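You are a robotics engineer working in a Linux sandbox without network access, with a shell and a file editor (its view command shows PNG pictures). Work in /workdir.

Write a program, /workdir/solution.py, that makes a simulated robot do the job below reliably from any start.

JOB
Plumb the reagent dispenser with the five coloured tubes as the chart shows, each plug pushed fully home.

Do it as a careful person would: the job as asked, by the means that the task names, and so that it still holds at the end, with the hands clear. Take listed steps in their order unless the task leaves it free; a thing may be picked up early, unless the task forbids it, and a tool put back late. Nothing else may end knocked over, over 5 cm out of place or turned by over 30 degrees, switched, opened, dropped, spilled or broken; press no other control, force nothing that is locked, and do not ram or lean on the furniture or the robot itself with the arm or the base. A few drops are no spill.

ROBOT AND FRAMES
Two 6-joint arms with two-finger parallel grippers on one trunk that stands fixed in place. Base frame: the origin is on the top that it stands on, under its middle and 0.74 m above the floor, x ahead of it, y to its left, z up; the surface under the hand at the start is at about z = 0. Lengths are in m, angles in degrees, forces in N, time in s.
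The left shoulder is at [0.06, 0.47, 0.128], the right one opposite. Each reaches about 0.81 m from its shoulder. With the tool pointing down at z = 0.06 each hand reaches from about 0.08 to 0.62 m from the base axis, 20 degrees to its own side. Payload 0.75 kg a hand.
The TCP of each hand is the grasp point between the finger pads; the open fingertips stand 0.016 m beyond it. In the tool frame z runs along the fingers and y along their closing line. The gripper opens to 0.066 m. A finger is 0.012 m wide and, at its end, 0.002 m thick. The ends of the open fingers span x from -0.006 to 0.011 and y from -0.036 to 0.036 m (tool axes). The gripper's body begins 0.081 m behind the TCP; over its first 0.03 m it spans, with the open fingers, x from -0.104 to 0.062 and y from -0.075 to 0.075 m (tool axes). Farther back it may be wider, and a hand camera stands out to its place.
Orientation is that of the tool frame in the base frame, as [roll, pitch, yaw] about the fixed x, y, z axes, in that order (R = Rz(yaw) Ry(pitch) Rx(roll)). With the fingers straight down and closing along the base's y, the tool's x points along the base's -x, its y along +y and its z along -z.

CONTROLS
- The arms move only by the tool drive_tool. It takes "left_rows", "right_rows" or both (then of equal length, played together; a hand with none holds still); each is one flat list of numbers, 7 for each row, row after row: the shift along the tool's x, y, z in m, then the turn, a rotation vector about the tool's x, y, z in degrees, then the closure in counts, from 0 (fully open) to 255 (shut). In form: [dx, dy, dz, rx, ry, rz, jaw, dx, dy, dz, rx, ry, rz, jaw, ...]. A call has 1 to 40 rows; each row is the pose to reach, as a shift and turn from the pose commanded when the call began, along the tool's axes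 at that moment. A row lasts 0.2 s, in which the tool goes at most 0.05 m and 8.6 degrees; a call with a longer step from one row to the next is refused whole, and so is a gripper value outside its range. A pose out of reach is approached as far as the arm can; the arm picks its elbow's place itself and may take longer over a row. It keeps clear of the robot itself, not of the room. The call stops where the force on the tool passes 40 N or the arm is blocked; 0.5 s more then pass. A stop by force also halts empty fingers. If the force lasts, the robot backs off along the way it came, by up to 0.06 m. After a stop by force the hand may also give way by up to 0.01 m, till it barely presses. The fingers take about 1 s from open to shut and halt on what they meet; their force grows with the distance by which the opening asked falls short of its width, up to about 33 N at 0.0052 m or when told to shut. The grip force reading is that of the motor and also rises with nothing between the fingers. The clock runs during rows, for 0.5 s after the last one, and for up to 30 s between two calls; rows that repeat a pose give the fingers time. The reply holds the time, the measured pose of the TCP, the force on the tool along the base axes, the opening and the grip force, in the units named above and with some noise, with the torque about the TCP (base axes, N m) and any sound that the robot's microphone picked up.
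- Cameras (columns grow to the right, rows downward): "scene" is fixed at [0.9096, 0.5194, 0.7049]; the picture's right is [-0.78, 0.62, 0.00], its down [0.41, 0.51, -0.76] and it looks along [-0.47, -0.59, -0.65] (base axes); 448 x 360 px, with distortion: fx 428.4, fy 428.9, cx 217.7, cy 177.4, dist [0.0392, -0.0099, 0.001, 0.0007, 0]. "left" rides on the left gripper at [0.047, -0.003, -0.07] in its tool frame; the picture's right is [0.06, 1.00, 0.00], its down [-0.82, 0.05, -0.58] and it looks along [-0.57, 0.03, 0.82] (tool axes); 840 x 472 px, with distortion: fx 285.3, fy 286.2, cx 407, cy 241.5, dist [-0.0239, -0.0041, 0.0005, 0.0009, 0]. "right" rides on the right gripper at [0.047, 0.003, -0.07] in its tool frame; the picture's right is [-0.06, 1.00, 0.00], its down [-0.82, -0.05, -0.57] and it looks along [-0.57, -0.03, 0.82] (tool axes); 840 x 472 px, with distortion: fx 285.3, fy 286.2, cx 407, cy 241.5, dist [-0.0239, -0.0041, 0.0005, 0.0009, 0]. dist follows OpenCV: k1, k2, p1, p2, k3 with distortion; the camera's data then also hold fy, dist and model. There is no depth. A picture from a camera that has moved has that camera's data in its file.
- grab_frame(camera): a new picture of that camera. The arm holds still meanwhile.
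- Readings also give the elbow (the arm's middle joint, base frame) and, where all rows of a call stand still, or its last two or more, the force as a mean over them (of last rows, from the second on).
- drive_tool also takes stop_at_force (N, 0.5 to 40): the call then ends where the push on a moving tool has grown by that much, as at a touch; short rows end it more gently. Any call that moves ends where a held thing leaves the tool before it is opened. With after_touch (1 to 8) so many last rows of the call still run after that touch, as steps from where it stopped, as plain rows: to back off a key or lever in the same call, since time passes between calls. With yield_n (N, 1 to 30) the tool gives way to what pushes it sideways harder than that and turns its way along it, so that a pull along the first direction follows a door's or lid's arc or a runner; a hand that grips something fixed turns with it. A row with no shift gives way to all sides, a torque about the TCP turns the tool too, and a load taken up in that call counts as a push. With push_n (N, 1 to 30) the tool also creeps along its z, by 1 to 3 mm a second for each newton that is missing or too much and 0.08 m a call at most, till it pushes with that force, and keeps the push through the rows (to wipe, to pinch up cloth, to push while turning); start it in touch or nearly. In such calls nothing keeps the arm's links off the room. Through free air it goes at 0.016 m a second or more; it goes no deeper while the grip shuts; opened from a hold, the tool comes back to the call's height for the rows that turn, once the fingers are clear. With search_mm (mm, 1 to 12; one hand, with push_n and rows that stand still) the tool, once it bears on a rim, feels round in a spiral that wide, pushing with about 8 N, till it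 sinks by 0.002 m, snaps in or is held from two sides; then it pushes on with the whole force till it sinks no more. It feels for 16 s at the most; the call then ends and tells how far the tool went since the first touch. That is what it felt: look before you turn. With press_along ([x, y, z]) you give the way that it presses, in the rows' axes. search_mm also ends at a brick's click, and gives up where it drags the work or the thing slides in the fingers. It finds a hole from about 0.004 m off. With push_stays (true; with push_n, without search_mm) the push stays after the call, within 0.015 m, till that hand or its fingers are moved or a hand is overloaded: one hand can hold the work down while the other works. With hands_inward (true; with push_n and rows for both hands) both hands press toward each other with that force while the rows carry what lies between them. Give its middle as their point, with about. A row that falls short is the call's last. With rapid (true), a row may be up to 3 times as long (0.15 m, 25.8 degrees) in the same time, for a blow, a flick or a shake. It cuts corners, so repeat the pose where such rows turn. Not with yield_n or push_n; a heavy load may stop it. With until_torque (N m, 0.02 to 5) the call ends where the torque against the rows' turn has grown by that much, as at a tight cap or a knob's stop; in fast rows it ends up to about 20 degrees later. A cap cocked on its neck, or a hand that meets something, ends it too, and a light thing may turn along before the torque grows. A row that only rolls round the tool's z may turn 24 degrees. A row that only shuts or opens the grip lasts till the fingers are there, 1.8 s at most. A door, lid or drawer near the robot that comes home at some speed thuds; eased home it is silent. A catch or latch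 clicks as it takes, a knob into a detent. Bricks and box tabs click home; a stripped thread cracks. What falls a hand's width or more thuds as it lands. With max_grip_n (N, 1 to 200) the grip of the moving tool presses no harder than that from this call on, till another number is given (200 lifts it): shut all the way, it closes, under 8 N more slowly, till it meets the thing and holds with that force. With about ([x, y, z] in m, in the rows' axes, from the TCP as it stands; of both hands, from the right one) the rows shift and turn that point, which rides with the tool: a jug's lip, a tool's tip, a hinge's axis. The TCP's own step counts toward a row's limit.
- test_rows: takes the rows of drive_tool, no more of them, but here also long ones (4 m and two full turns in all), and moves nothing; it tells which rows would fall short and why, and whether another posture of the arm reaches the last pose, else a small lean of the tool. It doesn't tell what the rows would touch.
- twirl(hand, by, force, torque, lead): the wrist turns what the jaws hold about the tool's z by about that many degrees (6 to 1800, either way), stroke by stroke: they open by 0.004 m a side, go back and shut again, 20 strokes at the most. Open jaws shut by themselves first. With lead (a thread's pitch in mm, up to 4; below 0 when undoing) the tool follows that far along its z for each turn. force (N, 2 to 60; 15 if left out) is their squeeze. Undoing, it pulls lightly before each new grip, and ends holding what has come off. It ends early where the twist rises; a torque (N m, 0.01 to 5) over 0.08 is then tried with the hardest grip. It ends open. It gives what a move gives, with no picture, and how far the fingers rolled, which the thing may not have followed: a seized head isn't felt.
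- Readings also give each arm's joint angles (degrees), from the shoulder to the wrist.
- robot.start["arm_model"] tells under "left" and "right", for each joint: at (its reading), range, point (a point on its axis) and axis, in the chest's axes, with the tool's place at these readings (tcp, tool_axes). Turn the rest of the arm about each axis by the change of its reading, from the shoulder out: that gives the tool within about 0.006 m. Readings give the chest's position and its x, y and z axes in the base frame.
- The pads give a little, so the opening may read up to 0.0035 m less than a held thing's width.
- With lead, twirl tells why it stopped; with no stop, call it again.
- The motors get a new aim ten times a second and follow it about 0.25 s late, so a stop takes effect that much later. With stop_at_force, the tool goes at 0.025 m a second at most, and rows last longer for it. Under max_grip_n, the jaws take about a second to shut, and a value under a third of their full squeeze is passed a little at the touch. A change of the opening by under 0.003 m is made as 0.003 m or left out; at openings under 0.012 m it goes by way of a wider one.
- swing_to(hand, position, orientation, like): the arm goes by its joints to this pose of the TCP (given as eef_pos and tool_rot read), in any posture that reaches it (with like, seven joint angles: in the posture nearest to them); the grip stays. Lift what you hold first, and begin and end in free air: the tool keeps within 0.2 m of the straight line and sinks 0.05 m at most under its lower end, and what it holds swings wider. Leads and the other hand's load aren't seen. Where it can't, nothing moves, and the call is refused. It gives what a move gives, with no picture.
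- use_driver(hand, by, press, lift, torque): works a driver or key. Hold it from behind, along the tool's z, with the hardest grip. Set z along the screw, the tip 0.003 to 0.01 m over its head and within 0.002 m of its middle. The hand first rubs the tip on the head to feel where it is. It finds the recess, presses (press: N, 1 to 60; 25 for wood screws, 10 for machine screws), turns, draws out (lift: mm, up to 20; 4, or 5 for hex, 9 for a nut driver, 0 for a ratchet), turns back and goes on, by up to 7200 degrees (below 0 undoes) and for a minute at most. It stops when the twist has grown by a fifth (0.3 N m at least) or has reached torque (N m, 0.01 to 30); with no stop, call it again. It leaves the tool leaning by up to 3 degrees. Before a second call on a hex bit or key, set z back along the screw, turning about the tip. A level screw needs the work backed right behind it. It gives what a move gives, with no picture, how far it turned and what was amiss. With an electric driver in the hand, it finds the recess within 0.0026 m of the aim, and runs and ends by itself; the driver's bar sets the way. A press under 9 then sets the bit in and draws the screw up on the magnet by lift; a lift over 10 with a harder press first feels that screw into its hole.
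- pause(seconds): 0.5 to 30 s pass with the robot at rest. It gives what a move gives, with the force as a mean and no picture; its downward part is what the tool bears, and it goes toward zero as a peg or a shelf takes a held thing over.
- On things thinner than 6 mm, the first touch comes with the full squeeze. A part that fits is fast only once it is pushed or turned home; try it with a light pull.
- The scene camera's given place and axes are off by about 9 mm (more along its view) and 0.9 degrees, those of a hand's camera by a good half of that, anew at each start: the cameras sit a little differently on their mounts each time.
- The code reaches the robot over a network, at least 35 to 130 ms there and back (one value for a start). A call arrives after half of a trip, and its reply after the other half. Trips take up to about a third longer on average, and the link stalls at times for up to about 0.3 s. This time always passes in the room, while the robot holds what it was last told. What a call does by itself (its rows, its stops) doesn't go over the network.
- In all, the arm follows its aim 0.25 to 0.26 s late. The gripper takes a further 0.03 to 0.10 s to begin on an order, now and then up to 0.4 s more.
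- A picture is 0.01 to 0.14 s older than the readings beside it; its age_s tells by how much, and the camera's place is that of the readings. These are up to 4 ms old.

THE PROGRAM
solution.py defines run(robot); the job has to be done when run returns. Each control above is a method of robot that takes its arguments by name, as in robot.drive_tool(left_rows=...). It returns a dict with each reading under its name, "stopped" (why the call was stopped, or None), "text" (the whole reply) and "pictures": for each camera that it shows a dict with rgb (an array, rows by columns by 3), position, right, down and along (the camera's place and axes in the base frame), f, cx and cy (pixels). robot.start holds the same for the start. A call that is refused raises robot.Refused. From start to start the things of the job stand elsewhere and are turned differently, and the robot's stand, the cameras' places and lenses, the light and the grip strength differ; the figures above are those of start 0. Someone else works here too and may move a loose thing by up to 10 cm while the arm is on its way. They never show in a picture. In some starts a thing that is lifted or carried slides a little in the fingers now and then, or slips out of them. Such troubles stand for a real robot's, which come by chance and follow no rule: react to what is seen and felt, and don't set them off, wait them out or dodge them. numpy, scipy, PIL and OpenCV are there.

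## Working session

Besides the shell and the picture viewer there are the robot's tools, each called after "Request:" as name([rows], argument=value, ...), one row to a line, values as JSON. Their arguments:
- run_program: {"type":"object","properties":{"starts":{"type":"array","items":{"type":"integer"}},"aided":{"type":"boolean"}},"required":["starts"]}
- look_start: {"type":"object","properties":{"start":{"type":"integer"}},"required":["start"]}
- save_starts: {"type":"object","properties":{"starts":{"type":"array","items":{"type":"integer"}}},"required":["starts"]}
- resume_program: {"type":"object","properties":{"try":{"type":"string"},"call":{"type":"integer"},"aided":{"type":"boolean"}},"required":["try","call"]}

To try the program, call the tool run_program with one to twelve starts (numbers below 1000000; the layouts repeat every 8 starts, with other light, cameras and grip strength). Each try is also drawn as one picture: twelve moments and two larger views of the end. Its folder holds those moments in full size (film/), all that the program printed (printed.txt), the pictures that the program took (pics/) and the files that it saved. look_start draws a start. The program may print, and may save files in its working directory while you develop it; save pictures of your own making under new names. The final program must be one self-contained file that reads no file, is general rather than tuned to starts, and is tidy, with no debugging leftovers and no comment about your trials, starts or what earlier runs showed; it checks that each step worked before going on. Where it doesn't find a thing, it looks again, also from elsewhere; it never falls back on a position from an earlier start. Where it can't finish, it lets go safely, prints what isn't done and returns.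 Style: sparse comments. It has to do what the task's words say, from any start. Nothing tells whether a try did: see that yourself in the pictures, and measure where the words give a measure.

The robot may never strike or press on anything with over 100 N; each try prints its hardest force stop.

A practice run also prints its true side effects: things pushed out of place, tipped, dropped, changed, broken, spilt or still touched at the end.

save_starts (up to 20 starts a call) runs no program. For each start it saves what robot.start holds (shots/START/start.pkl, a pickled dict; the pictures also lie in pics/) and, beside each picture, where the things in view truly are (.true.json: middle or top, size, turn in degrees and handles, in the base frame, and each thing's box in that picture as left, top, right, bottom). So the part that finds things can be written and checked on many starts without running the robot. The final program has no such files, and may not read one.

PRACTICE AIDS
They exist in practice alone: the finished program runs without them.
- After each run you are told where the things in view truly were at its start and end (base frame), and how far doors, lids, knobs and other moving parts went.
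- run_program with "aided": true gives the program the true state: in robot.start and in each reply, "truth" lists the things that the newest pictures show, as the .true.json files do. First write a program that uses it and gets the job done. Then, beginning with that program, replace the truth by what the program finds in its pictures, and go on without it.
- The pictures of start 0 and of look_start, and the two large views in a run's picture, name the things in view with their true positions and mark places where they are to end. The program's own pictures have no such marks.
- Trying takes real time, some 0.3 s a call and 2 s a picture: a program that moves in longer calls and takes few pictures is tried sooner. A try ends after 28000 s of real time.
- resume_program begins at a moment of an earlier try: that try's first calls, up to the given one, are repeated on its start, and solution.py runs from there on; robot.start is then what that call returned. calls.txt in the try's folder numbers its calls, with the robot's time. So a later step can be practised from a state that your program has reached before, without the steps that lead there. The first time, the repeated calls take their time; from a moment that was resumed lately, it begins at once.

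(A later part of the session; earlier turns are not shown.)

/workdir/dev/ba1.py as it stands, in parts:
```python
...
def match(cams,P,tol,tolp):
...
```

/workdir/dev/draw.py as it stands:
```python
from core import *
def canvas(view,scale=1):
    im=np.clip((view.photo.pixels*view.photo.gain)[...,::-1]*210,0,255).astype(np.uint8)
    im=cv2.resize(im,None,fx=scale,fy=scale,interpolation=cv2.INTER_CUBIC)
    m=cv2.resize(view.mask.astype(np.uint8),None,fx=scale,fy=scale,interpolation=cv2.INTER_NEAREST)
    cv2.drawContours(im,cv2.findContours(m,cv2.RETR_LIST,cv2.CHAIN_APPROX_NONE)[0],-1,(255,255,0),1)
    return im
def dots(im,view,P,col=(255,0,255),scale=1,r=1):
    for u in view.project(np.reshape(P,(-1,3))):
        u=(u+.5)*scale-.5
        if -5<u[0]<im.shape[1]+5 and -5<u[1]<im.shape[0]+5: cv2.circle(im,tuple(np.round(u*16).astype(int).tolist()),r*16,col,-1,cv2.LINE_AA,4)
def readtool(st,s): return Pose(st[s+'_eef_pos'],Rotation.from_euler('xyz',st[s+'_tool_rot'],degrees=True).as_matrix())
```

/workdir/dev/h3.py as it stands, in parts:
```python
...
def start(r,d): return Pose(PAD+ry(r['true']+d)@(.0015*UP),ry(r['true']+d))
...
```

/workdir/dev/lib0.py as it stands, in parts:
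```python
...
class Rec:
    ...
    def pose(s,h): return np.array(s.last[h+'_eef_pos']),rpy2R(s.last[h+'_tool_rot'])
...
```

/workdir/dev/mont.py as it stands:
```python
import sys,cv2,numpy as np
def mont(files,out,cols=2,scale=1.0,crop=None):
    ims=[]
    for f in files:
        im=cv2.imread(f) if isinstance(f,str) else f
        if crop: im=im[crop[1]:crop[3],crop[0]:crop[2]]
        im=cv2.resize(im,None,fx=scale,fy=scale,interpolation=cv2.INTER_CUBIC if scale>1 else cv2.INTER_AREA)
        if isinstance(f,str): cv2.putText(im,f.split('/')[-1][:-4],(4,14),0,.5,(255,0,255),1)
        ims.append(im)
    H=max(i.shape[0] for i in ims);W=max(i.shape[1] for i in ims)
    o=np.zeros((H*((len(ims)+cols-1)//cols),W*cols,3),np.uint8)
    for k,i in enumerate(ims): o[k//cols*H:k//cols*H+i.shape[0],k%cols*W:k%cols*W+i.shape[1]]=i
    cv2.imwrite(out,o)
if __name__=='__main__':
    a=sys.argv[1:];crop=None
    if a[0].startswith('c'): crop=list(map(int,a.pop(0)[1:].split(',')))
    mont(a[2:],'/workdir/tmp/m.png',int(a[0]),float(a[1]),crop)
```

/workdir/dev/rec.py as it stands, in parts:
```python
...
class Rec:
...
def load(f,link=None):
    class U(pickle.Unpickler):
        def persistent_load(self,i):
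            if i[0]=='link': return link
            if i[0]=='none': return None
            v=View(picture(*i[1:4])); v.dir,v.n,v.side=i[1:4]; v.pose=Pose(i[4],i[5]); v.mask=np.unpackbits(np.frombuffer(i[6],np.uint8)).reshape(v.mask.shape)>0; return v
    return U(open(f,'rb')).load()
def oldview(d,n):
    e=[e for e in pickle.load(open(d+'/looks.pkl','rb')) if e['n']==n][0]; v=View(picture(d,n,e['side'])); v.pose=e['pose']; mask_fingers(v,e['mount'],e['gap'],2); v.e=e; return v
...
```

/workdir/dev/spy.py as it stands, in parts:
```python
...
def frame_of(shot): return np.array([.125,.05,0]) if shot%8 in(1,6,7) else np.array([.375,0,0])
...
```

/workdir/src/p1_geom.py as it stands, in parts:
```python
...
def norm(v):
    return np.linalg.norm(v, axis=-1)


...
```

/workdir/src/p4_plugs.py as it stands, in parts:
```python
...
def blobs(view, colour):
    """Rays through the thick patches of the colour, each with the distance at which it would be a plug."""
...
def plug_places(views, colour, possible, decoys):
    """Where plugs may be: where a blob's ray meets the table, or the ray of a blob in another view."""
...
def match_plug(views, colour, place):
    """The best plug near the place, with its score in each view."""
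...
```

```bash
cd /workdir; cat src/p4_plugs.py
```

```text
# ---------------------------------------------------------------- plugs in pictures

def hexagon(z):
    return BODY_RADIUS * level(30 + 60 * np.arange(6)) + z * UP


def plug_edges(eye, colour, near=False):
    """The outline of a plug for an eye at this place in the plug's frame; from near, its facets and its nose too."""
    ring = hexagon(0)
    following = np.roll(ring, -1, 0)
    facing = unit(ring + following) @ eye > BODY_RADIUS * np.cos(np.pi / 6)
    outline, creases = [], []
    for k in range(6):
        line = (ring[k] + np.linspace(-0.85, 0.85, 12)[:, None] * BODY_HALF * UP, np.tile(UP, (12, 1)))
        if facing[k] or facing[k - 1]:
            (outline if facing[k] != facing[k - 1] else creases).append(line)
        for end in (-1, 1):
            line = (ring[k] + np.linspace(0.12, 0.88, 8)[:, None] * (following[k] - ring[k]) + end * BODY_HALF * UP,
                    np.tile(unit(following[k] - ring[k]), (8, 1)))
            if facing[k] != (end * eye[2] > BODY_HALF):
                outline.append(line)
            elif facing[k] and end * eye[2] > BODY_HALF + 0.06 * norm(eye):
                creases.append(line)
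    hull = Post((0, 0), BODY_RADIUS + 0.0005, (-BODY_HALF - 0.001, BODY_HALF + 0.001))
    tail = Post((0, 0), SLEEVE.radius + 0.0008, (SLEEVE.z[0] - 0.004, SLEEVE.z[1]))
    tube = Post((0, 0), TUBE_RADIUS + 0.001, (SLEEVE.z[0] - 0.01, SLEEVE.z[0] - 0.0005))
    layer = f"{colour} tint" if near else colour

    def against(edges, *parts):
        return edges.only(~hidden_by(parts, eye, eye + 3 * (edges.points - eye)))

    body = against(Edges(*map(np.vstack, zip(*outline or [(np.zeros((0, 3)),) * 2])), np.zeros(3), layer, 1), tail)
    groups = [body.only(~NOSE.hides(eye, body.points)), against(Edges(*post_outline(SLEEVE, eye, 20), layer, 1, 0.5), hull, tube)]
    if near:
        groups.append(against(Edges(*post_outline(NOSE, eye, 20), WHITE, 0, 0.5), hull))
        groups += [Edges(*line, np.zeros(3), SHADE, 0, 0.7) for line in creases]
    return groups


def plug_frame(centre, axis, top=UP):
    """A plug with this axis and with a flat toward `top`; arrays allowed."""
    axis = unit(axis)
    y = unit(np.cross(axis, top) + [0, 1e-9, 0])
    return Pose(centre, np.stack([np.cross(y, axis), y, axis], -1))


class Plug:
    """`clutter` tells how much of other tubes lies where fingers would close on the plug."""

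    def __init__(self, colour, frame, clutter=0.0):
        self.colour, self.frame, self.clutter = colour, frame, clutter

    @property
    def axis(self):
        return self.frame.R[:, 2]

    @property
    def lean(self):
        """For a held plug, the angle from the fingers to its nose, toward the camera."""
        return np.degrees(np.arctan2(self.axis[0], self.axis[2]))

    def tipped(self, lean, pivot):
        return Plug(self.colour, Pose(pivot, ry(lean - self.lean)) @ self.frame.shifted(-pivot))

    @property
    def lying(self):
        return self.frame.p[2] < 0.0105 and abs(self.axis[2]) < 0.15


PATCH = np.stack(np.meshgrid(*[np.arange(-24, 25) * 0.001] * 2), -1)


def plug_templates(axes):
    """Weights on PATCH that favour a plug's colour inside its silhouette; the axes are given in the patch's frame."""
    along = unit(axes[:, :2] + 1e-6)[:, None, None]
    flat, deep = norm(axes[:, :2])[:, None, None], axes[:, 2, None, None]
    u, v = np.sum(PATCH * along, -1), np.abs(PATCH[..., 0] * along[..., 1] - PATCH[..., 1] * along[..., 0])

    def part(z, radius, grown=0.0):
        bulge = np.abs(deep) * np.sqrt(np.maximum(radius ** 2 - v * v, 0)) + grown
        return (v < radius + grown) & (u > z[0] * flat - bulge) & (u < z[1] * flat + bulge)

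    body, near = (part((-BODY_HALF, BODY_HALF), 0.0075, grown) for grown in (0, 0.004))
    sleeve, nose = part(SLEEVE.z, SLEEVE.radius) & ~body, part(NOSE.z, NOSE.radius) & (~body | (deep < 0))
    weights = np.select([nose, body, sleeve, near & ~part((-0.03, 0), 0.0045)], [-2.0, 1.0, 2.0, -1.0], 0)
    return (weights / np.abs(weights).sum((1, 2), keepdims=True)).reshape(len(axes), -1).astype(np.float32)


def plug_scores(view, colour, centres, axes, screens=DISPENSER[1:6]):
    """How well a plug matches at each of these nearby centres with each axis, from -1 to 1."""
    ray = unit(centres[0] - view.pose.p)
    right = unit(np.cross(view.pose.R[:, 1], ray))
    basis = np.array([right, np.cross(ray, right), ray])
    points = centres[:, None] + PATCH.reshape(-1, 2) @ basis[:2]
    uv = view.project(points)
    shown = view.shows(uv) & ~hidden_by(screens, view.pose.p, points[0] - 0.02 * ray)
    return (shown * (2 * sample(view.layer(colour), uv).clip(0, 1) - 1)).astype(np.float32) @ plug_templates(axes @ basis.T).T


def blobs(view, colour):
    """Rays through the thick patches of the colour, each with the distance at which it would be a plug."""
    thick = cv2.distanceTransform(((view.layer(colour) > 0.5) & ~view.mask).astype(np.uint8), cv2.DIST_L2, 5)
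    thick = cv2.GaussianBlur(thick, (0, 0), 1.5)
    rows, columns = np.nonzero((thick >= cv2.dilate(thick, np.ones((7, 7)))) & (thick > 2.5))
    uv, radii, keep = np.c_[columns, rows].astype(float), thick[rows, columns], []
    for k in np.argsort(-radii)[:200]:
        if all(norm(uv[k] - uv[j]) > 1.3 * radii[j] for j in keep):
            keep.append(k)
    if not keep:
        return []
    rays = view.rays(uv[keep])
    return list(zip(rays, BODY_FLAT * view.focal[0] / radii[keep] / (rays @ view.pose.R[:, 2]) ** 1.5))


def plug_places(views, colour, possible, decoys):
    """Where plugs may be: where a blob's ray meets the table, or the ray of a blob in another view."""
    def fits(distance, expected):
        return 0.55 < distance / expected < 1.6

    rays = [(view.pose.p, ray, far) for view in views for ray, far in blobs(view, colour)
            if far < 0.9 and all(norm(np.cross(ray, spot - view.pose.p)) > radius for spot, radius in decoys)]
    places = [eye + ray * (BODY_FLAT - eye[2]) / ray[2] for eye, ray, far in rays if ray[2] < -0.15 and fits((BODY_FLAT - eye[2]) / ray[2], far)]
    for (a, u, u_far), (b, v, v_far) in itertools.combinations(rays, 2):
        if norm(a - b) > 0.02 and u @ v < 0.99:
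            s, t = np.linalg.lstsq(np.c_[u, -v], b - a, rcond=None)[0]
            middle = (a + s * u + b + t * v) / 2
            if fits(s, u_far) and fits(t, v_far) and norm(a + s * u - middle) < 0.004 and middle[2] > 0.012:
                places.append(middle)
    kept = []
    for place in places:
        if possible(place) and all(norm(place - k) > 0.005 for k in kept):
            kept.append(place)
    return kept


def match_plug(views, colour, place):
    """The best plug near the place, with its score in each view."""
    lying = place[2] < 0.012
    g = grid(yaw=np.arange(0, 360, 10 if lying else 15), dip=(0,) if lying else (-25, 0, 20, 40, 58, 72, 84))
    axes = (rz(g["yaw"]) @ ry(g["dip"]))[..., 0]
    g = grid(x=(0, -2, 2, -4, 4), y=(0, -2, 2, -4, 4), z=(0,) if lying else (0, -3, 3))
    centres = place + 0.001 * np.c_[g["x"], g["y"], g["z"]]
    scores = np.array([plug_scores(view, colour, centres, axes) for view in views])
    i, j = np.unravel_index(np.argmax(scores.sum(0)), scores.shape[1:])
    return plug_frame(centres[i], axes[j]), scores[:, i, j]


def refine_plug(views, colour, frame, metres, degrees, reaches=(5, 4, 3, 2, 2), near=False):
    """Fits a plug's outline; the leeway is given along and about the plug's own axes."""
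    axes = np.kron(np.eye(2), frame.R)
    return fit_frame(views, lambda eye: plug_edges(eye, colour, near), frame, frame.p, axes @ spread(metres, degrees) @ axes.T, reaches)


def refine_any_roll(views, colour, frame, metres, degrees):
    """The better of two close fits: with the hexagon as it is, and turned by half a facet."""
    rough = refine_plug(views, colour, frame, metres, degrees, (8, 6, 4)).frame
    return max((refine_plug(views, colour, rough @ Pose(R=rz(roll)), metres, degrees, (4, 4, 3, 2, 2), True) for roll in (0, 30)),
               key=lambda fit: fit.match)


def fit_held(view, plug):
    """A close fit of the plug in the fingers, for a view that stands in the tool's frame."""
    along = plug.frame.p + 0.001 * np.array([0, -2, 2, -4, 4, -6, 6, -9, 9])[:, None] * plug.axis
    start = Pose(along[np.argmax(plug_scores(view, plug.colour, along, plug.axis[None], ()))], plug.frame.R)
    rough = refine_plug([view], plug.colour, start, 0.003, 2, (8, 6, 4)).frame
    fits = [refine_plug([view], plug.colour, Pose(rough.p, ry(tip) @ rough.R @ rz(roll)), 0.003, 10, (4, 3, 2, 2, 1.5), True)
            for tip in (0, -12, 12) for roll in (0, 30)]
    return max(fits, key=lambda fit: fit.match - 0.004 * angle(fit.frame.R[:, 2], plug.axis))


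def clutter(view, colour, frame):
    g = grid(y=np.arange(-18, 19, 1.5), z=np.arange(-12, 13, 2))
    points = frame.out(0.001 * np.c_[np.full(len(g["y"]), -4), g["y"], g["z"]])
    own = Post((0, 0), BODY_RADIUS + 0.002, (-0.02, 0.02), frame).hides(view.pose.p, points)
    uv = view.project(points)
    return sum(np.mean((sample(view.layer(name), uv) > 0.5) & ~(own & (name == colour))) for name in COLOURS)


def find_plugs(views, colour, possible, screens, decoys):
    """The plugs of the colour at places that pass the test `possible` and aren't behind the screens, the clearest first.

    `decoys` are the middles and radii of other things of that colour.
    """
    found = []
    for place in plug_places(views, colour, possible, decoys):
        seeing = [view for view in views if view.shows(view.project(place), 6) and not hidden_by(screens, view.pose.p, place[None])[0]]
        if seeing:
            frame, scores = match_plug(seeing, colour, place)
            if scores.max() > 0.5 and np.sum(scores > 0.35) >= (1 if place[2] < 0.012 else 2):
                found.append((scores.sum(), Plug(colour, frame), [view for view, score in zip(seeing, scores) if score > 0.35]))
    plugs = []
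    for _, plug, seeing in sorted(found, key=lambda item: -item[0] - 0.1 * item[1].lying):
        eye = seeing[0].pose.p
        if all(norm(np.cross(unit(p.frame.p - eye), plug.frame.p - eye)) > 0.011 for p in plugs):
            leeway = ((0.001, 0.002, 0.002), (8, 3, 3)) if plug.lying else (0.003, (12, 12, 20))
            frame = refine_plug(seeing, colour, plug.frame, *leeway).frame
            plugs.append(Plug(colour, frame, min(clutter(view, colour, frame) for view in seeing)))
    return plugs


def follow_plug(plug, view):
    """The plug as one more picture shows it, or None if it has gone."""
    g = grid(x=np.arange(-12, 13, 2), y=np.arange(-12, 13, 2))
    shifts = 0.001 * np.c_[g["x"], g["y"]] @ (np.eye(3)[:2] if plug.lying else view.pose.R.T[:2])
    centres = plug.frame.p + shifts[np.argsort(norm(shifts))]
    axes = (rz(np.array([0, -10, 10, -20, 20]) * plug.lying) @ plug.frame.R)[..., 2]
    scores = plug_scores(view, plug.colour, centres, axes)
    i, j = np.unravel_index(np.argmax(scores), scores.shape)
    if scores[i, j] < 0.35:
        return None
    if plug.lying:
        start = plug_frame(centres[i] * [1, 1, 0] + BODY_FLAT * UP, axes[j] * [1, 1, 0])
        return Plug(plug.colour, refine_plug([view], plug.colour, start, (0.0005, 0.003, 0.003), (8, 1, 3), (8, 6, 4, 3, 2)).frame)
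    return Plug(plug.colour, refine_any_roll([view], plug.colour, Pose(centres[i], plug.frame.R), 0.005, (4, 4, 20)).frame)


def hanging_tube(views, plug, length=0.17, step=0.007):
    """The course of the tube from which the plug hangs."""
    gaps = [cv2.distanceTransform((view.layer(plug.colour) < 0.35).astype(np.uint8), cv2.DIST_L2, 5) for view in views]
    kicks = 0.22 * np.array(list(itertools.product((-1, 0, 1), repeat=3)))
    lines, costs = plug.frame.out([(SLEEVE.z[0] + step) * UP, SLEEVE.z[0] * UP])[None], np.zeros(1)
    for _ in range(int(length / step)):
        ahead = unit(lines[:, -1:] - lines[:, -2:-1])
        ways = unit(ahead + kicks)
        tips = lines[:, -1:] + step * ways
        costs = costs[:, None] + 4 * norm(ways - ahead) ** 2 - ways[..., 2]
        for view, gap in zip(views, gaps):
            uv = view.project(tips)
            costs += np.where(view.shows(uv), sample(gap, uv).clip(0, 6), 1.0)
        order = np.argsort(costs, axis=None)
        _, first = np.unique(np.round(tips.reshape(-1, 3)[order] / 0.001), axis=0, return_index=True)
        line, kick = np.unravel_index(order[np.sort(first)[:500]], costs.shape)
        lines, costs = np.concatenate([lines[line], tips[line, kick, None]], 1), costs[line, kick]
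    return Cord(lines[0])


def seat_frame(port, degrees):
    """The frame of a plug that is home in the port, with its x toward this heading."""
    x = level(degrees)
    return plug_frame(mouth(port) + BODY_HALF * UP + 0 * x, 0 * x - UP, x)


def standing_height(view, port, colour):
    """How far the plug in the port is from being home, or None if the picture shows none there."""
    seat = seat_frame(port, heading(view.pose.p - mouth(port)))
    centres = seat.p + 0.001 * np.arange(10)[:, None] * UP
    scores = plug_scores(view, colour, centres, -UP[None])
    fit = refine_any_roll([view], colour, Pose(centres[np.argmax(scores)], seat.R), (0.0003, 0.0003, 0.003), (1, 1, 20))
    return fit.frame.p[2] - seat.p[2] if scores.max() > 0.3 and fit.share > 0.3 else None


def crossings(view, screens):
    """For each two colours, how many pixels show the first between two stretches of the second, down on the table."""
    g = grid(heading=np.arange(0, 180, 12), metres=(0.006, 0.009, 0.013))
    steps, counts = level(g["heading"]) * g["metres"][:, None], collections.Counter()
    for upper in COLOURS:
        uv = np.argwhere((view.layer(upper) > 0.6) & ~view.mask)[:, ::-1]
        if len(uv):
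            places = view.on_level(uv, 0.006)
            places = places[(BENCH.distance(places) < 0) & (norm(places - view.pose.p) < 0.45)]
            places = places[~hidden_by(screens, view.pose.p, places)]
            ahead, behind = (view.project(places[:, None] + sign * steps) for sign in (-1, 1))
            for lower in COLOURS:
                between = (sample(view.layer(lower), ahead) > 0.6) & (sample(view.layer(lower), behind) > 0.6)
                counts[upper, lower] += (upper != lower) * int(between.any(1).sum())
    return counts
```

```bash
cd /workdir; cat dev/core.py dev/ed.py dev/full.py dev/r1.py dev/spy.py dev/lg.py dev/k4.py dev/pics2.py; ls runs | tail -20; nproc; free -m; df -h . | tail -1
```

```text
import glob
for _f in sorted(glob.glob('/workdir/src/p*.py')): exec(compile(open(_f).read(),_f,'exec'),globals())
np.set_printoptions(precision=4,suppress=True,linewidth=170)
import pickle,json,time
def sub(f,a,b,n=1):
    f='/workdir/'+f; s=open(f).read(); assert s.count(a)>=1,(f,a); assert n==0 or s.count(a)==n,(f,a,s.count(a)); open(f,'w').write(s.replace(a,b))
def cut(f,a,b=None,new=''):
    f='/workdir/'+f; s=open(f).read(); i=s.index(a); j=s.index(b,i) if b else len(s); open(f,'w').write(s[:i]+new+s[j:])
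G,M,V,PL,A,R,S,PN,J=('src/p1_geom.py','src/p2_model.py','src/p3_vision.py','src/p4_plugs.py','src/p5_arm.py','src/p6_room.py','src/p7_survey.py','src/p8_plan.py','src/p9_job.py')
from spy import *
def run(robot):
    fresh(robot)
    try: core.run(robot)
    except Exception: print('CAP' if Rec.calls>=Rec.cap else traceback.format_exc()[-900:])
    finish()
from spy import *
def run(robot):
    ims=[cv2.resize(robot.grab_frame(camera=c)['pictures'][c]['rgb'][...,::-1],None,fx=s,fy=s) for c,s in (('scene',1.9),('left',1),('right',1))]
    mont.mont(ims,'m.png',2,.8)
from rec import *
import re
VERB=[1]
def truth(job,col):
    return [((np.array(t['centre'])-Rec.F).round(3).tolist(),t['yaw'],t['tilt']) for t in job.link.readings.get('truth',[]) if t['name']==col+' plug']
def true_lean(arm):
    T=[t for t in truth(Rec.job,arm.held.colour) if norm(t[0]-arm.tool.out(PAD))<.03]
    if not T: return ''
    leans=np.arange(-180,180,1.); err=np.abs(angle(ry(leans)[...,2]@arm.tool.R.T,-UP)-T[0][2])
    return '/'.join(f'{leans[i]:.0f}' for i in range(360) if err[i]<=err[i-1] and err[i]<err[(i+1)%360])
def P_(*a,**k): print(*a,**k,file=Rec.log,flush=True)
def spy():
    Rec.ims=[]; Rec.log=open('log.txt','w'); Rec.presses=[]
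    if hasattr(Job,'_spied'): return
    Job._spied=1
    f0=core.follow_plug; i0=Job.inspect; s0=Job.spot_hanging; l0=Job.locate; p0=core.sight_port; h0=core.standing_height; pr0=Arm.press; a0=Job.advance
    def follow_plug(plug,view):
        r=f0(plug,view)
        if r is None: Rec.ims.append(label(crop(view,plug.frame.p,[plug.frame],100,2),f'lost {view.n}')); return r
        P_(' follow',view.n,(plug.frame.step_to(r.frame)*D6).round(1),'tilt',round(angle(r.axis,-UP))); return r
    ra0=core.fit_held
    def fit_held(*a): f=ra0(*a); Rec.shares.append(f'{Plug(0,f.frame).lean:.0f}/{f.match:.2f}'); return f
    core.fit_held=fit_held; Rec.shares=[]
    lg0=Arm.limit_grip
    def limit_grip(self,force):
        lg0(self,force); P=self.tool; P_(' limit',force,'force',self.reading('finger_force'),'gap',self.gap,'pad',P.out(PAD).round(4),'hd',round(heading(P.R[:,0]+P.R[:,2])),'lean',round(angle(P.R[:,2],level(heading(P.R[:,0]+P.R[:,2])))),'F',self.reading('wrist_force'),self.held and truth(Rec.job,self.held.colour))
    Arm.limit_grip=limit_grip
    sc0=Planner.schedule
    def schedule(self,wanted,plugs,stacked): r=sc0(self,wanted,plugs,stacked); P_('stacked',stacked,[(c,{a.side[0]:p for a,p in ps.items()}) for c,ps in r]); return r
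    Planner.schedule=schedule
    def inspect(arm,*g):
        Rec.shares=[]; h=arm.held.frame; v=i0(arm,*g); g=arm.grasp; P_(' held',arm.side[0],v.n,'gap',arm.gap,'pad',(g.out(PAD)*1e3).round(1),'lean',angle(g.R[:,2],UP).round(1),'chg',round(norm(h.p-arm.held.frame.p)*1e3,1),angle(h.R[:,2],arm.held.axis).round(1),*Rec.shares,'T',true_lean(arm))
        return v
    def spot(self,tube,c,place,near):
        p,cord=s0(self,tube,c,place,near); o=self.room.other(c); H=o.tool@o.held.frame; port=tube.ports[c]; w=self.planner.grasps_for(c,p,port,tube.partner(port),cord=cord,near=near)
        P_(' hanging want',place.round(3),'at',p.frame.p.round(3),'held',o.side[0],H.p.round(3),H.R[:,2].round(2),'tilt',round(angle(p.axis,-UP)),'cost',w and round(w[0][0],1),'lean',w and round(angle(w[0][2].R[:,2],UP)),'clear',w and round(self.room.free(c,c.chain.solve(w[0][1]@w[0][2]),[cord],gap=.036)*1e3))
        return p,cord
    def sight_port(view,port,plugged,screens):
        f=p0(view,port,plugged,screens); Rec.last=(view,f,screens,plugged); return f
    def locate(self,arm,port):
        fix=l0(self,arm,port); v,f,sc,pl=Rec.last; P=fix@arm.tool@arm.held.frame; tip=P.out(NOSE.z[1]*UP)-mouth(port); d=level(heading(f.frame.R[:,2]))
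        P_(' port',port,'hd',round(heading(P.R[:,2]-fix.R@arm.tool.R[:,2])),'fix',(v.pose.step_to(f.frame)*D6).round(1),f.found,round(f.share,2),'tip',(np.array([tip@d,tip@np.cross(UP,d),tip[2]])*1e3).round(1),'tilt',angle(P.R[:,2],-UP).round(1))
        w=v.at(f.frame); im=canvas(w,3)
        for g in dispenser_edges(w.pose.p,pl,[s.placed(fix) for s in sc]): dots(im,w,g.points,(0,255,0),3)
        for g in plug_edges(P.into(w.pose.p),arm.held.colour,True): dots(im,w,P.out(g.points),(255,0,255),3)
        u=(w.project(mouth(port)+.008*UP)*3).astype(int).clip(0,[2500,1400]); Rec.ims.append(label(cv2.copyMakeBorder(im,300,300,300,300,0)[u[1]+100:u[1]+500,u[0]+100:u[0]+500][::-1,::-1].copy(),f'{port} {v.n}'))
        return fix
    def standing_height(view,port,colour):
        r=h0(view,port,colour); s=seat_frame(port,0).p; tr=[round((t[0][2]-s[2])*1e3,1) for t in truth(Rec.job,colour) if norm(t[0]-s)<.012]
        P_(' home',port,view.n,r and round(r*1e3,1),'true',[float(x) for x in tr],f'd{norm(s-view.pose.p)*100:.0f} e{90-angle(view.pose.p-s,UP):.0f}'); Rec.homes.append(r and round(r*1e3,1))
        if r is None or r>.0015: Rec.ims.append(label(crop(view,mouth(port),[seat_frame(port,0)],100,2)[::-1,::-1].copy(),f'home {view.n}'))
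        return r
    def press(self,pose,force):
        n=len(self.link.heard); pr0(self,pose,force); P=self.tool@self.held.frame; port=min(PORTS,key=lambda p:abs(PORTS[p][0]-P.p[1])); P_(f' [{force}N',round((P.p[2]-seat_frame(port,0).p[2])*1e3,1),self.link.heard[n+7:]+']',end='')
        if force==1: Rec.presses.append(port)
    def advance(self,tube,stuck):
        check(self); P_(f'\n## call {Rec.calls} t={self.link.readings["time"]:.0f} cpu={time.process_time()-Rec.t0:.0f}',tube.colour,'seated',self.seated(tube),'held',[a.side[0] for a in self.holders()],'unsure',list(self.unsure),'STUCK'*stuck)
        try: a0(self,tube,stuck)
        except Trouble as e:
            P_('\n TROUBLE',Rec.calls,e,truth(self,tube.colour),[l.split(', in ')[-1] for l in traceback.format_exc().splitlines() if 'src/p' in l]); print(f'@{Rec.calls}',end=' '); raise
    t0=Survey.trace; g0=Survey.gauge; go0=core.follow
    def trace(self):
        n=Rec.pics; c=time.process_time(); t0(self); P_('\n traced',list(range(n+1,Rec.pics+1)),{k:len(v) for k,v in self.room.thicket.cells.items()},'cpu',round(time.process_time()-c))
        Rec.orthos.append(ortho(self.room.thicket.cells)); mont.mont(Rec.orthos[-6:],'o.png',3,.7)
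    def gauge(self):
        n=Rec.pics; r=g0(self); P_('\n gauged',Rec.pics-n,{k:v and round(float(v)*1e3,1) for k,v in r.items()}); print('gauge',Rec.pics-n,[v and round(float(v)*1e3,1) for v in r.values()]); return r
    def follow(arms,path,pace=.035):
        room=Rec.job.room; p=dense(np.concatenate([[[a.q for a in arms]],path]),3.)
        for k,a in enumerate(arms):
            b=room.brush(a,p[:,k],0); d=np.sum(b*norm(np.gradient(room.spheres(a,p[:,k])[0],axis=0)))
            if d>1e-4: P_(f' <drag {a.side[0]} c{Rec.calls} {d*1e6:.0f} deepest {b.max()*1e3:.0f}>',end='')
        go0(arms,path,pace)
    ld0=Job.let_go
    def let_go(arm):
        if arm.held: P=arm.tool@arm.held.frame; P.p[2]<.06 and P_(' laid',arm.side[0],P.p.round(3),round(heading(P.R[:,2])),'dip',round(angle(P.R[:,2],UP)-90))
        ld0(arm)
    Job.let_go=staticmethod(let_go)
    j0=Job.__init__
    def init(self,robot): j0(self,robot); Rec.job=self
    Job.__init__=init
    Survey.trace=trace; Survey.gauge=gauge; core.follow=follow; Rec.orthos=[]
    Rec.homes=[]
    core.standing_height=standing_height; Arm.press=press; Job.advance=advance
    core.follow_plug=follow_plug; Job.inspect=staticmethod(inspect); Job.spot_hanging=spot; Job.locate=locate; core.sight_port=sight_port
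def label(im,t): cv2.putText(im,t,(4,24),0,.8,(0,255,255),2); return im
def frame_of(shot): return np.array([.125,.05,0]) if shot%8 in(1,6,7) else np.array([.375,0,0])
def resume(robot,d,n):
    shot=int(d.split('start')[1]); patch(robot,f'/workdir/runs/{d}/start.pkl',n); spy(); link=Link(robot); job=load(f'/workdir/runs/{d}/state{n}.pkl',link); Rec.F=frame_of(shot); Rec.job=job; return upgrade(job,d)
def fresh(robot):
    pickle.dump(dict(robot.start),open('start.pkl','wb')); patch(robot); spy(); Rec.F=frame_of(int(os.getcwd().split('start')[1]))
def finish(cols=6,s=.6):
    if Rec.ims: mont.mont(Rec.ims[-30:],'m.png',cols,s)
    import collections; import resource; print('MB',resource.getrusage(resource.RUSAGE_SELF).ru_maxrss//1000,'calls',Rec.calls,'cpu',round(time.process_time()-Rec.t0),'pecks',list(collections.Counter(Rec.presses).values()),'homes',[float(h) if h is not None else h for h in Rec.homes])
class Dummy:
    def __init__(s,r): s.readings=r; s.heard=''
def off(d,n):
    d=glob.glob(f'/workdir/runs/{d}*')[0]; r=pickle.load(open(f'{d}/read{n}.pkl','rb')); return upgrade(load(f'{d}/state{n}.pkl',Dummy(r)),os.path.basename(d))
def check(job):
    fv=[a.finger_views for a in job.arms]; job.room.thicket.field=None
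    for a in job.arms: a.finger_views=[None]*4
    save(job); pickle.dump({k:v for k,v in job.link.readings.items() if k!='pictures'},open(f'read{Rec.calls}.pkl','wb'))
    for a,f in zip(job.arms,fv): a.finger_views=f
def brief(r,a):
    s=a.side; return f"t={r['time']} stop={r['stopped']} F={r[s+'_wrist_force']} w={r[s+'_width']} "+' '.join(l for l in r['text'].split('\n') if not l.startswith(('left','right','chest','time')))

def upgrade(job,d):
    if not hasattr(job.room,'thicket'):
        job.room.thicket=Thicket(); L=pickle.load(open(f'/workdir/runs/{d}/looks.pkl','rb'))
        for a in job.arms: a.wide_view=oldview(f'/workdir/runs/{d}',[e['n'] for e in L if e['side']==a.side and e['gap']>.06][0])
        for t in job.tubes: t.between_tails=t.length-.07
    for t in job.tubes: t.regrips=getattr(t,'regrips',0)
    if not hasattr(job.survey,'swatches'): job.survey.swatches=job.room.chart[1].frame.out(on_chart([KEY_ACROSS]*5,KEY_UP))
    return job
BGR={'red':(0,0,255),'yellow':(0,200,220),'blue':(255,60,0),'green':(0,160,0),'orange':(0,120,255)}
def ortho(clouds,arms=()):
    im=np.full((2*340,760,3),255,np.uint8)
    def px(p,k): return (int(400+p[1]*1000),int(170+p[0]*1000)) if k==0 else (int(400+p[1]*1000),int(670-p[2]*1000))
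    for k in (0,1):
        for b in (PLATE,VALVE,PUMP,RACK,NOZZLE_HEAD): cv2.rectangle(im,px(b.lo,k),px(b.hi,k),(160,160,160),1)
        for port in PORTS: cv2.circle(im,px(mouth(port),k),8,(100,100,100),1)
        for c,P in clouds.items():
            for p in P: cv2.circle(im,px(p,k),2,BGR[c],-1)
        for C,R in arms:
            for p,r in zip(C,R): cv2.circle(im,px(p,k),int(r*1000),(200,0,200),1)
    return im
import sys,re,glob
d=glob.glob(f'/workdir/runs/{sys.argv[1]}*')[0]; a,b=int(sys.argv[2]),int(sys.argv[3]); on=False
for l in open(d+'/log.txt'):
    m=re.match(r'## call (\d+)',l)
    if m: on=a<=int(m[1])<=b
    if on and l.strip():
        l=re.sub(r'\s+',' ',l).replace('[ ','[').replace(' ]',']').replace("'",'').replace('advance, ','')
        print(l[:250])
import sys
from spy import *
class Stop(Exception): pass
def follow(arms,path,pace=0):
    p=core.paced(arms,np.concatenate([[[a.q for a in arms]],path]),pace); out=[]
    for k,a in enumerate(arms):
        o=arms[1-k]; T=a.chain.tool(p[:,k]); e=(T.inverse()@Pose(o.tail(p[:,1-k]))).p
        az=np.degrees(np.unwrap(np.arctan2(e[:,1],-e[:,0]))); pol=angle(e,UP); ta=angle(e,-a.held.axis); i=np.argmax(ta)
        out.append(f'{a.side[0]}{"H" if a.tool.p[2]>o.tool.p[2] else " "} az {az[0]:4.0f}>{az[-1]:4.0f} max{np.abs(az).max():4.0f} tailang {ta.max():3.0f} (pol {pol[i]:3.0f} d {norm(e[i])*100:2.0f})')
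    print(TAG,*sorted(out,key=lambda s:s[1]!='H'),f'dmin {norm(e).min()*100:.0f}',flush=True); raise Stop
core.follow=follow
for d in sorted(glob.glob('/workdir/runs/'+sys.argv[1]+'*')):
    txt=open(d+'/log.txt').read()
    for m in re.finditer(r"## call (\d+) t=\d+ cpu=\d+ (\w+) seated \[\] held \['l', 'r'\]",txt):
        job=off(os.path.basename(d),int(m[1])); tube=[t for t in job.tubes if t.colour==m[2]][0]; TAG=f'{d[-2:]} {m[1]:>3} {m[2][0]}'
        try: job.advance(tube,False)
        except Stop: pass
        except Exception as e: print(TAG,repr(e))
import sys,glob,os,mont,cv2
ims=[]
for a in sys.argv[3:]:
    run,ns=a.split(':'); d=glob.glob(f'/workdir/runs/{run}*')[0]
    fs=sorted((x for x in glob.glob(d+'/pics/*.png') if '/000_' not in x),key=lambda x:int(os.path.basename(x).split('_')[0]))
    if os.path.exists(d+'/skip'): fs=fs[1:]
    for n in ns.split(','):
        im=cv2.imread(fs[int(n)-1]); im=im if 'scene' in fs[int(n)-1] else im[::-1,::-1].copy(); cv2.putText(im,run[-2:]+'/'+n+' '+fs[int(n)-1].split('_')[-1][:-4],(4,24),0,.8,(0,255,255),2); ims.append(im)
mont.mont(ims,'/workdir/tmp/m.png',int(sys.argv[1]),float(sys.argv[2]))
033_start20
033_start21
033_start22
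033_start24
034_start25
034_start26
034_start27
034_start28
034_start29
034_start30
034_start32
035_start41
035_start42
035_start43
035_start44
035_start45
035_start46
035_start47
036_start46
037_start44
2
               total        used        free      shared  buff/cache   available
Mem:            3984         335        3498          13         388        3649
Swap:              0           0           0
/dev/vda        252G  5.0G   77G   7% /
```

```bash
cd /workdir/dev; cat rec.py; python lg.py 035_start43 320 400; python pics2.py 3 0.6 035_start43:91,92,93,94,95,96
```

```text
"""dev harness: logs looks, saves state at checkpoints"""
from draw import *
import mont,os,traceback,core
D6=np.array([1e3,1e3,1e3,57.3,57.3,57.3])
class Rec:
    cap=800; calls=0; looks=[]; t0=time.process_time()
def patch(robot,shot=None,calls=0):
    Rec.calls=calls; Rec.looks=[]; Rec.pics=0
    if shot is not None:
        if robot.start.get('pictures'): open('skip','w')
        z=pickle.load(open(shot,'rb')); pickle.dump(z,open('start.pkl','wb')); robot.start['pictures']=z['pictures']; robot.start['arm_model']=z['arm_model']
    if hasattr(Link,'_call'): return
    Link._call=Link.call; Arm._look=Arm.look
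    def call(self,name,**k):
        if Rec.calls>=Rec.cap: raise RuntimeError('cap')
        Rec.calls+=1; Rec.pics+=name=='grab_frame'; return self._call(name,**k)
    def look(self):
        v=self._look(); v.n=Rec.pics; v.side=self.side
        Rec.looks.append(dict(n=Rec.pics,call=Rec.calls,side=self.side,pose=v.pose,mount=self.mount,gap=self.gap,q=self.q,truth=self.link.readings.get('truth'))); pickle.dump(Rec.looks,open('looks.pkl','wb')); return v
    Link.call=call; Arm.look=look
class P(pickle.Pickler):
    def persistent_id(self,o):
        if isinstance(o,Link): return ('link',)
        if isinstance(o,View): return ('view',getattr(o,'dir',os.getcwd()),getattr(o,'n',None),getattr(o,'side',None),o.pose.p.tolist(),o.pose.R.tolist(),np.packbits(o.mask).tobytes()) if hasattr(o,'n') else ('none',)
def save(obj,name=None): P(open(name or f'state{Rec.calls}.pkl','wb')).dump(obj)
def picture(d,n,side):
    fs=sorted((x for x in glob.glob(d+'/pics/*.png') if '/000_' not in x),key=lambda x:int(os.path.basename(x).split('_')[0]))
    if os.path.exists(d+'/skip'): fs=fs[1:]
    f=fs[n-1][:-4]; assert f.endswith(side),(f,side); j=json.load(open(f+'.json')); j=j.get('camera',j); j['rgb']=cv2.imread(f+'.png')[...,::-1]; return j
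def load(f,link=None):
    class U(pickle.Unpickler):
        def persistent_load(self,i):
            if i[0]=='link': return link
            if i[0]=='none': return None
            v=View(picture(*i[1:4])); v.dir,v.n,v.side=i[1:4]; v.pose=Pose(i[4],i[5]); v.mask=np.unpackbits(np.frombuffer(i[6],np.uint8)).reshape(v.mask.shape)>0; return v
    return U(open(f,'rb')).load()
def oldview(d,n):
    e=[e for e in pickle.load(open(d+'/looks.pkl','rb')) if e['n']==n][0]; v=View(picture(d,n,e['side'])); v.pose=e['pose']; mask_fingers(v,e['mount'],e['gap'],2); v.e=e; return v
def crop(v,P,frames=(),half=90,scale=3):
    im=canvas(v,scale)
    for f in frames: dots(im,v,f.out(np.r_[hexagon(BODY_HALF),hexagon(-BODY_HALF),[[0,0,NOSE.z[1]],[0,0,SLEEVE.z[0]]]]),scale=scale)
    u=(v.project(P)*scale).astype(int).clip(0,[im.shape[1],im.shape[0]]); h=half*scale
    return cv2.copyMakeBorder(im,h,h,h,h,0)[u[1]:u[1]+2*h,u[0]:u[0]+2*h].copy()
## call 332 t=513 cpu=60 yellow seated [] held [l] unsure [] 
 TROUBLE 344 the free plug was not found [([0.112, 0.038, 0.472], -90.0, 157), ([0.092, 0.057, 0.053], -75.0, 9)] [catch, spot_hanging] 
## call 344 t=538 cpu=64 yellow seated [] held [l] unsure [] 
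 hanging want [0.11 0.06 0.07] at [0.091 0.058 0.054] held l [0.11 0.038 0.471] [-0.01 -0.38 0.92] tilt 14 cost 4.5 lean 47 clear 16 
 hanging want [0.11 0.06 0.07] at [0.065 0.053 0.092] held l [0.133 0.047 0.489] [0.09 -0.37 0.93] tilt 25 cost 2.1 lean 53 clear 16 
 follow 101 [16. 1.5 2.1 -0.5 -9.8 14.6] tilt 16 
 follow 102 [22.8 6.9 -22.4 6.3 -6.5 8.7] tilt 7 
 follow 103 [-2.6 -0.3 1.9 4.6 -13.7 0.2] tilt 8 
 held l 104 gap 0.0146 pad [0.8 0.2 -1.6] lean 52.7 chg 0.3 0.7 53/0.55 T 53/97 
 held r 105 gap 0.0138 pad [-0.1 -0.1 1.4] lean 52.9 chg 2.0 0.1 53/0.58 T 53/67 
## call 369 t=575 cpu=70 yellow seated [] held [l, r] unsure [] 
 held l 106 gap 0.0146 pad [0.2 0.1 -1.1] lean 53.3 chg 0.8 0.9 54/0.49 T 52/54 
 port valve 3 hd 141 fix [1.1 0.8 -0.2 -0.3 0.3 -0.2] 42 0.67 tip [-1. -0.1 5.2] tilt 1.7 
 [1N 10.4] [4N 7.9] held l 107 gap 0.0146 pad [0.8 0.1 -1.1] lean 52.5 chg 0.7 0.7 48/0.50 T 50/56 
 [8N 4.8] [11N 0.5 snap] [0N 0.6] home valve 3 108 0.6 true [-1.0] d14 e17 
## call 386 t=605 cpu=73 yellow seated [valve 3] held [r] unsure [] 
 held r 109 gap 0.0129 pad [-0.5 -0.1 1.2] lean 53.1 chg 0.4 0.8 54/0.55 T 51/55 
 port bottle B hd 179 fix [2.1 -0.4 0.3 0.3 0.1 -0.1] 40 0.6 tip [1.8 0.7 4.9] tilt 1.5 
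 [1N 9.9] [4N 9.8] [7N 10.0] [1N 9.9] [4N 9.9] [7N 9.9] [1N 9.4] [4N 6.8] held r 110 gap 0.0129 pad [-0.6 -0.1 1.3] lean 53.1 chg 0.2 0.4 53/0.61 T 53 
 [8N 4.4] [11N 0.0 snap] [0N 0.1] home bottle B 111 0.5 true [-1.0] d13 e17 
 traced [112, 113, 114, 115, 116, 117, 118, 119] {orange: 535, blue: 628, red: 867, yellow: 878} cpu 5 
```

View /workdir/tmp/m.png

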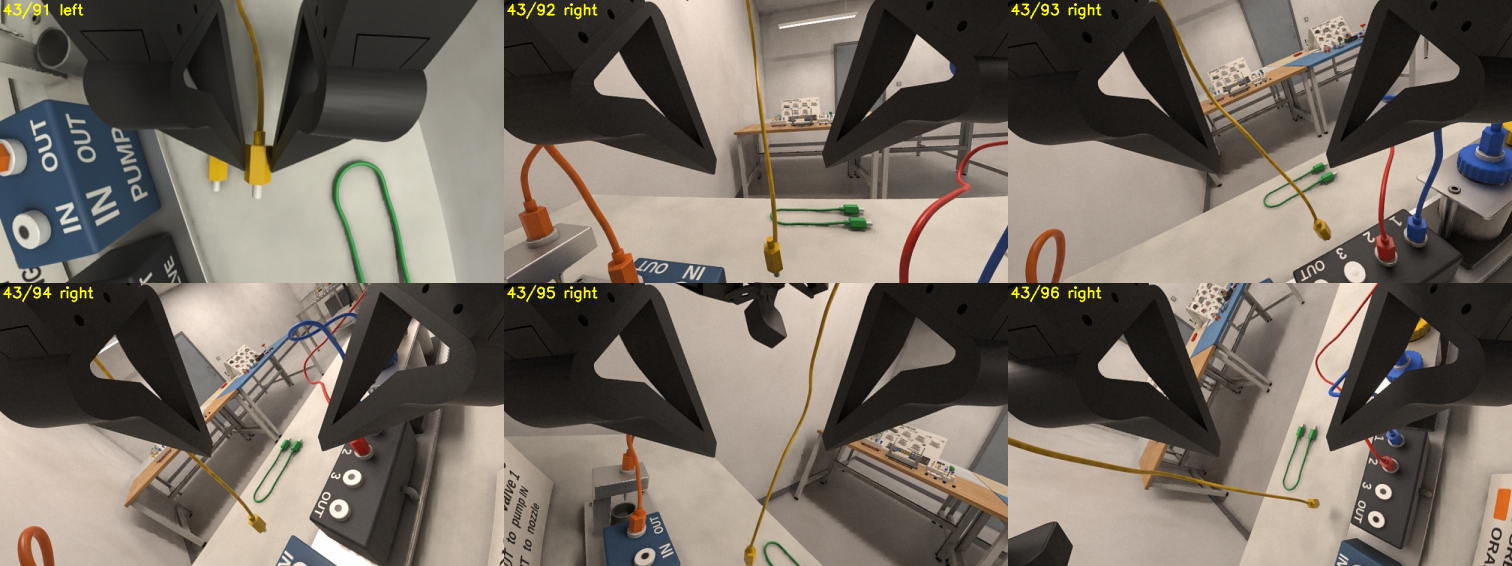

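```bash
cd /workdir/dev; cat > k6.py <<'E'
import sys
from spy import *
d=glob.glob('/workdir/runs/'+sys.argv[1]+'*')[0]; col=sys.argv[2]; ns=[int(x) for x in sys.argv[3].split(',')]
Rec.F=frame_of(int(d.split('start')[1]))
vs=[oldview(d,n) for n in ns]
for n,v in zip(ns,vs):
    T=[np.array(t['centre'])-Rec.F for t in v.e['truth'] if t['name']==col+' plug']
    print(n,'call',v.e['call'],'truth',[t.round(4) for t in T],[(t['yaw'],t['tilt']) for t in v.e['truth'] if t['name']==col+' plug'])
    for t in T:
        for ray,far in blobs(v,col):
            off=norm(np.cross(ray,t-v.pose.p))
            if off<.025: print('   blob off',round(off*1e3,1),'far',round(far,3),'true',round(norm(t-v.pose.p),3))
for k in range(1,len(vs)):
    sub_=vs[max(0,k-2):k+1]
    pl=plug_places(sub_,col,lambda p:True,[])
    print(ns[k],[(p.round(3),match_plug(sub_,col,p)[1].round(2)) for p in pl if abs(p[0])<.3 and p[2]>.012])
E
python k6.py 035_start43 yellow 92,93,94,95,96
```

```text
92 call 336 truth [array([0.111, 0.038, 0.472]), array([0.049, 0.037, 0.059])] [(-90.0, 157), (-81.0, 6)]
   blob off 8.5 far 0.202 true 0.185
93 call 338 truth [array([0.111, 0.038, 0.472]), array([0.051, 0.004, 0.064])] [(-90.0, 157), (-62.0, 9)]
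   blob off 3.1 far 0.25 true 0.239
94 call 340 truth [array([0.111, 0.038, 0.472]), array([0.088, 0.091, 0.055])] [(-90.0, 157), (-85.0, 8)]
   blob off 7.4 far 0.28 true 0.255
95 call 342 truth [array([0.111, 0.038, 0.472]), array([0.113, 0.049, 0.053])] [(-90.0, 157), (-74.0, 13)]
   blob off 3.0 far 0.323 true 0.296
96 call 344 truth [array([0.112, 0.038, 0.472]), array([0.092, 0.057, 0.053])] [(-90.0, 157), (-75.0, 9)]
   blob off 1.8 far 0.346 true 0.325
93 []
94 [(array([0.288, 0.078, 0.045]), array([ 0.6 , -0.13,  0.49], dtype=float32))]
95 []
96 []
```

```bash
cd /workdir/dev; cat > k7.py <<'E'
import sys
from spy import *
for d in sorted(glob.glob('/workdir/runs/'+sys.argv[1]+'*')):
    txt=open(d+'/log.txt').read(); L=pickle.load(open(d+'/looks.pkl','rb')); Rec.F=frame_of(int(d.split('start')[1]))
    calls={}
    for l in open(d+'/calls.txt'):
        m=re.match(r'\s*(\d+)\D+?([\d.]+) s',l)
        if m: calls[int(m[1])]=float(m[2])
    M=list(re.finditer(r"## call (\d+) t=\d+ cpu=\d+ (\w+) seated (\[.*?\]) held (\[.*?\])",txt))
    for m,n in zip(M,M[1:]):
        seg=txt[m.end():n.start()]
        if 'hanging want' in seg or 'spot_hanging' in seg:
            out=[];last=None
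            for e in L:
                if int(m[1])<e['call']<=int(n[1]):
                    T=[np.array(t['centre'])-Rec.F for t in e['truth'] if t['name']==m[2]+' plug']
                    if not T: continue
                    p=min(T,key=lambda t:t[2])
                    if last is not None: out.append(f"{norm(p-last)*1e3:.0f}")
                    last=p
            print(d[-2:],m[1],m[2][0],' '.join(out),'FAIL' if 'TROUBLE' in seg else '')
E
python k7.py 035; head -5 ../runs/035_start43/calls.txt; sed -n 330,346p ../runs/035_start43/calls.txt | cut -c1-150
```

```text
41 47 o 0 1 1 1 0 
41 130 b 0 1 1 0 0 
41 227 r 11 2 FAIL
41 236 r 0 21 0 2 0 FAIL
41 276 r 1 1 0 2 0 
41 387 g 0 0 0 1 0 
41 513 y 6 8 4 6 3 1 0 
42 49 o 1 1 0 1 0 
42 167 b 0 1 2 1 0 
42 246 r 10 0 0 1 0 
42 349 y 3 0 0 7 0 
42 466 g 0 5 2 2 0 
42 685 r 0 0 0 0 FAIL
42 697 r 0 FAIL
42 725 r 0 0 0 1 0 
43 49 o 2 1 0 1 0 
43 141 b 0 0 0 1 1 
43 229 r 8 40 0 0 0 0 1 0 
43 332 y 33 95 49 22 FAIL
43 344 y 0 22 0 0 0 0 1 0 
43 499 g 0 0 26 1 3 1 1 0 
44 53 o 1 0 0 0 1 0 
44 135 b 0 0 0 1 0 
44 214 r 13 0 18 4 0 0 1 0 
44 315 y 1 1 0 1 2 0 
44 338 y 0 0 2 FAIL
44 357 y 0 FAIL
44 394 y 1 38 0 0 FAIL
44 408 y 0 14 0 0 FAIL
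44 442 y 0 14 0 0 FAIL
44 456 y 0 0 FAIL
44 524 y 0 36 1 0 288 0 0 0 0 0 0 0 FAIL
44 639 g 0 0 0 0 0 
45 52 b 0 0 0 1 0 
45 143 r 6 0 0 0 2 0 
45 223 o 0 0 1 0 0 
45 314 y 0 1 3 FAIL
45 329 y 1 30 0 0 0 5 0 
45 424 g 0 2 0 FAIL
45 440 g 1 60 1 1 1 2 0 
46 77 o 0 2 1 0 0 
46 154 b 0 0 1 0 0 
46 239 r 2 0 0 9 8 12 12 FAIL
46 263 r 1 0 1 7 6 7 6 FAIL
46 311 r 43 76 75 59 FAIL
46 325 r 0 0 3 FAIL
46 364 r 0 1 1 0 FAIL
46 384 r 0 0 6 18 FAIL
46 421 r 0 0 FAIL
46 431 r 0 0 FAIL
46 527 g 0 1 0 0 2 0 
47 53 o 0 2 0 1 0 
47 150 b 0 1 0 1 1 
47 260 r 10 FAIL
47 265 r 0 0 0 1 0 
47 362 g 0 61 FAIL
47 372 g 0 0 1 3 0 
47 475 y 0 2 4 6 6 12 FAIL
47 497 y 1 0 0 0 0 
1 1.4 s swing_to
2 4.2 s drive_tool
3 5.0 s swing_to
4 7.5 s drive_tool
5 7.6 s grab_frame
330 511.7 s drive_tool
331 512.8 s drive_tool
332 512.8 s grab_frame
333 518.5 s drive_tool
334 519.7 s drive_tool
335 523.7 s drive_tool
336 523.8 s grab_frame
337 525.4 s drive_tool
338 525.5 s grab_frame
339 527.8 s drive_tool
340 527.9 s grab_frame
341 532.9 s drive_tool
342 532.9 s grab_frame
343 537.5 s drive_tool
344 537.6 s grab_frame
345 541.6 s drive_tool
346 543.0 s drive_tool
```

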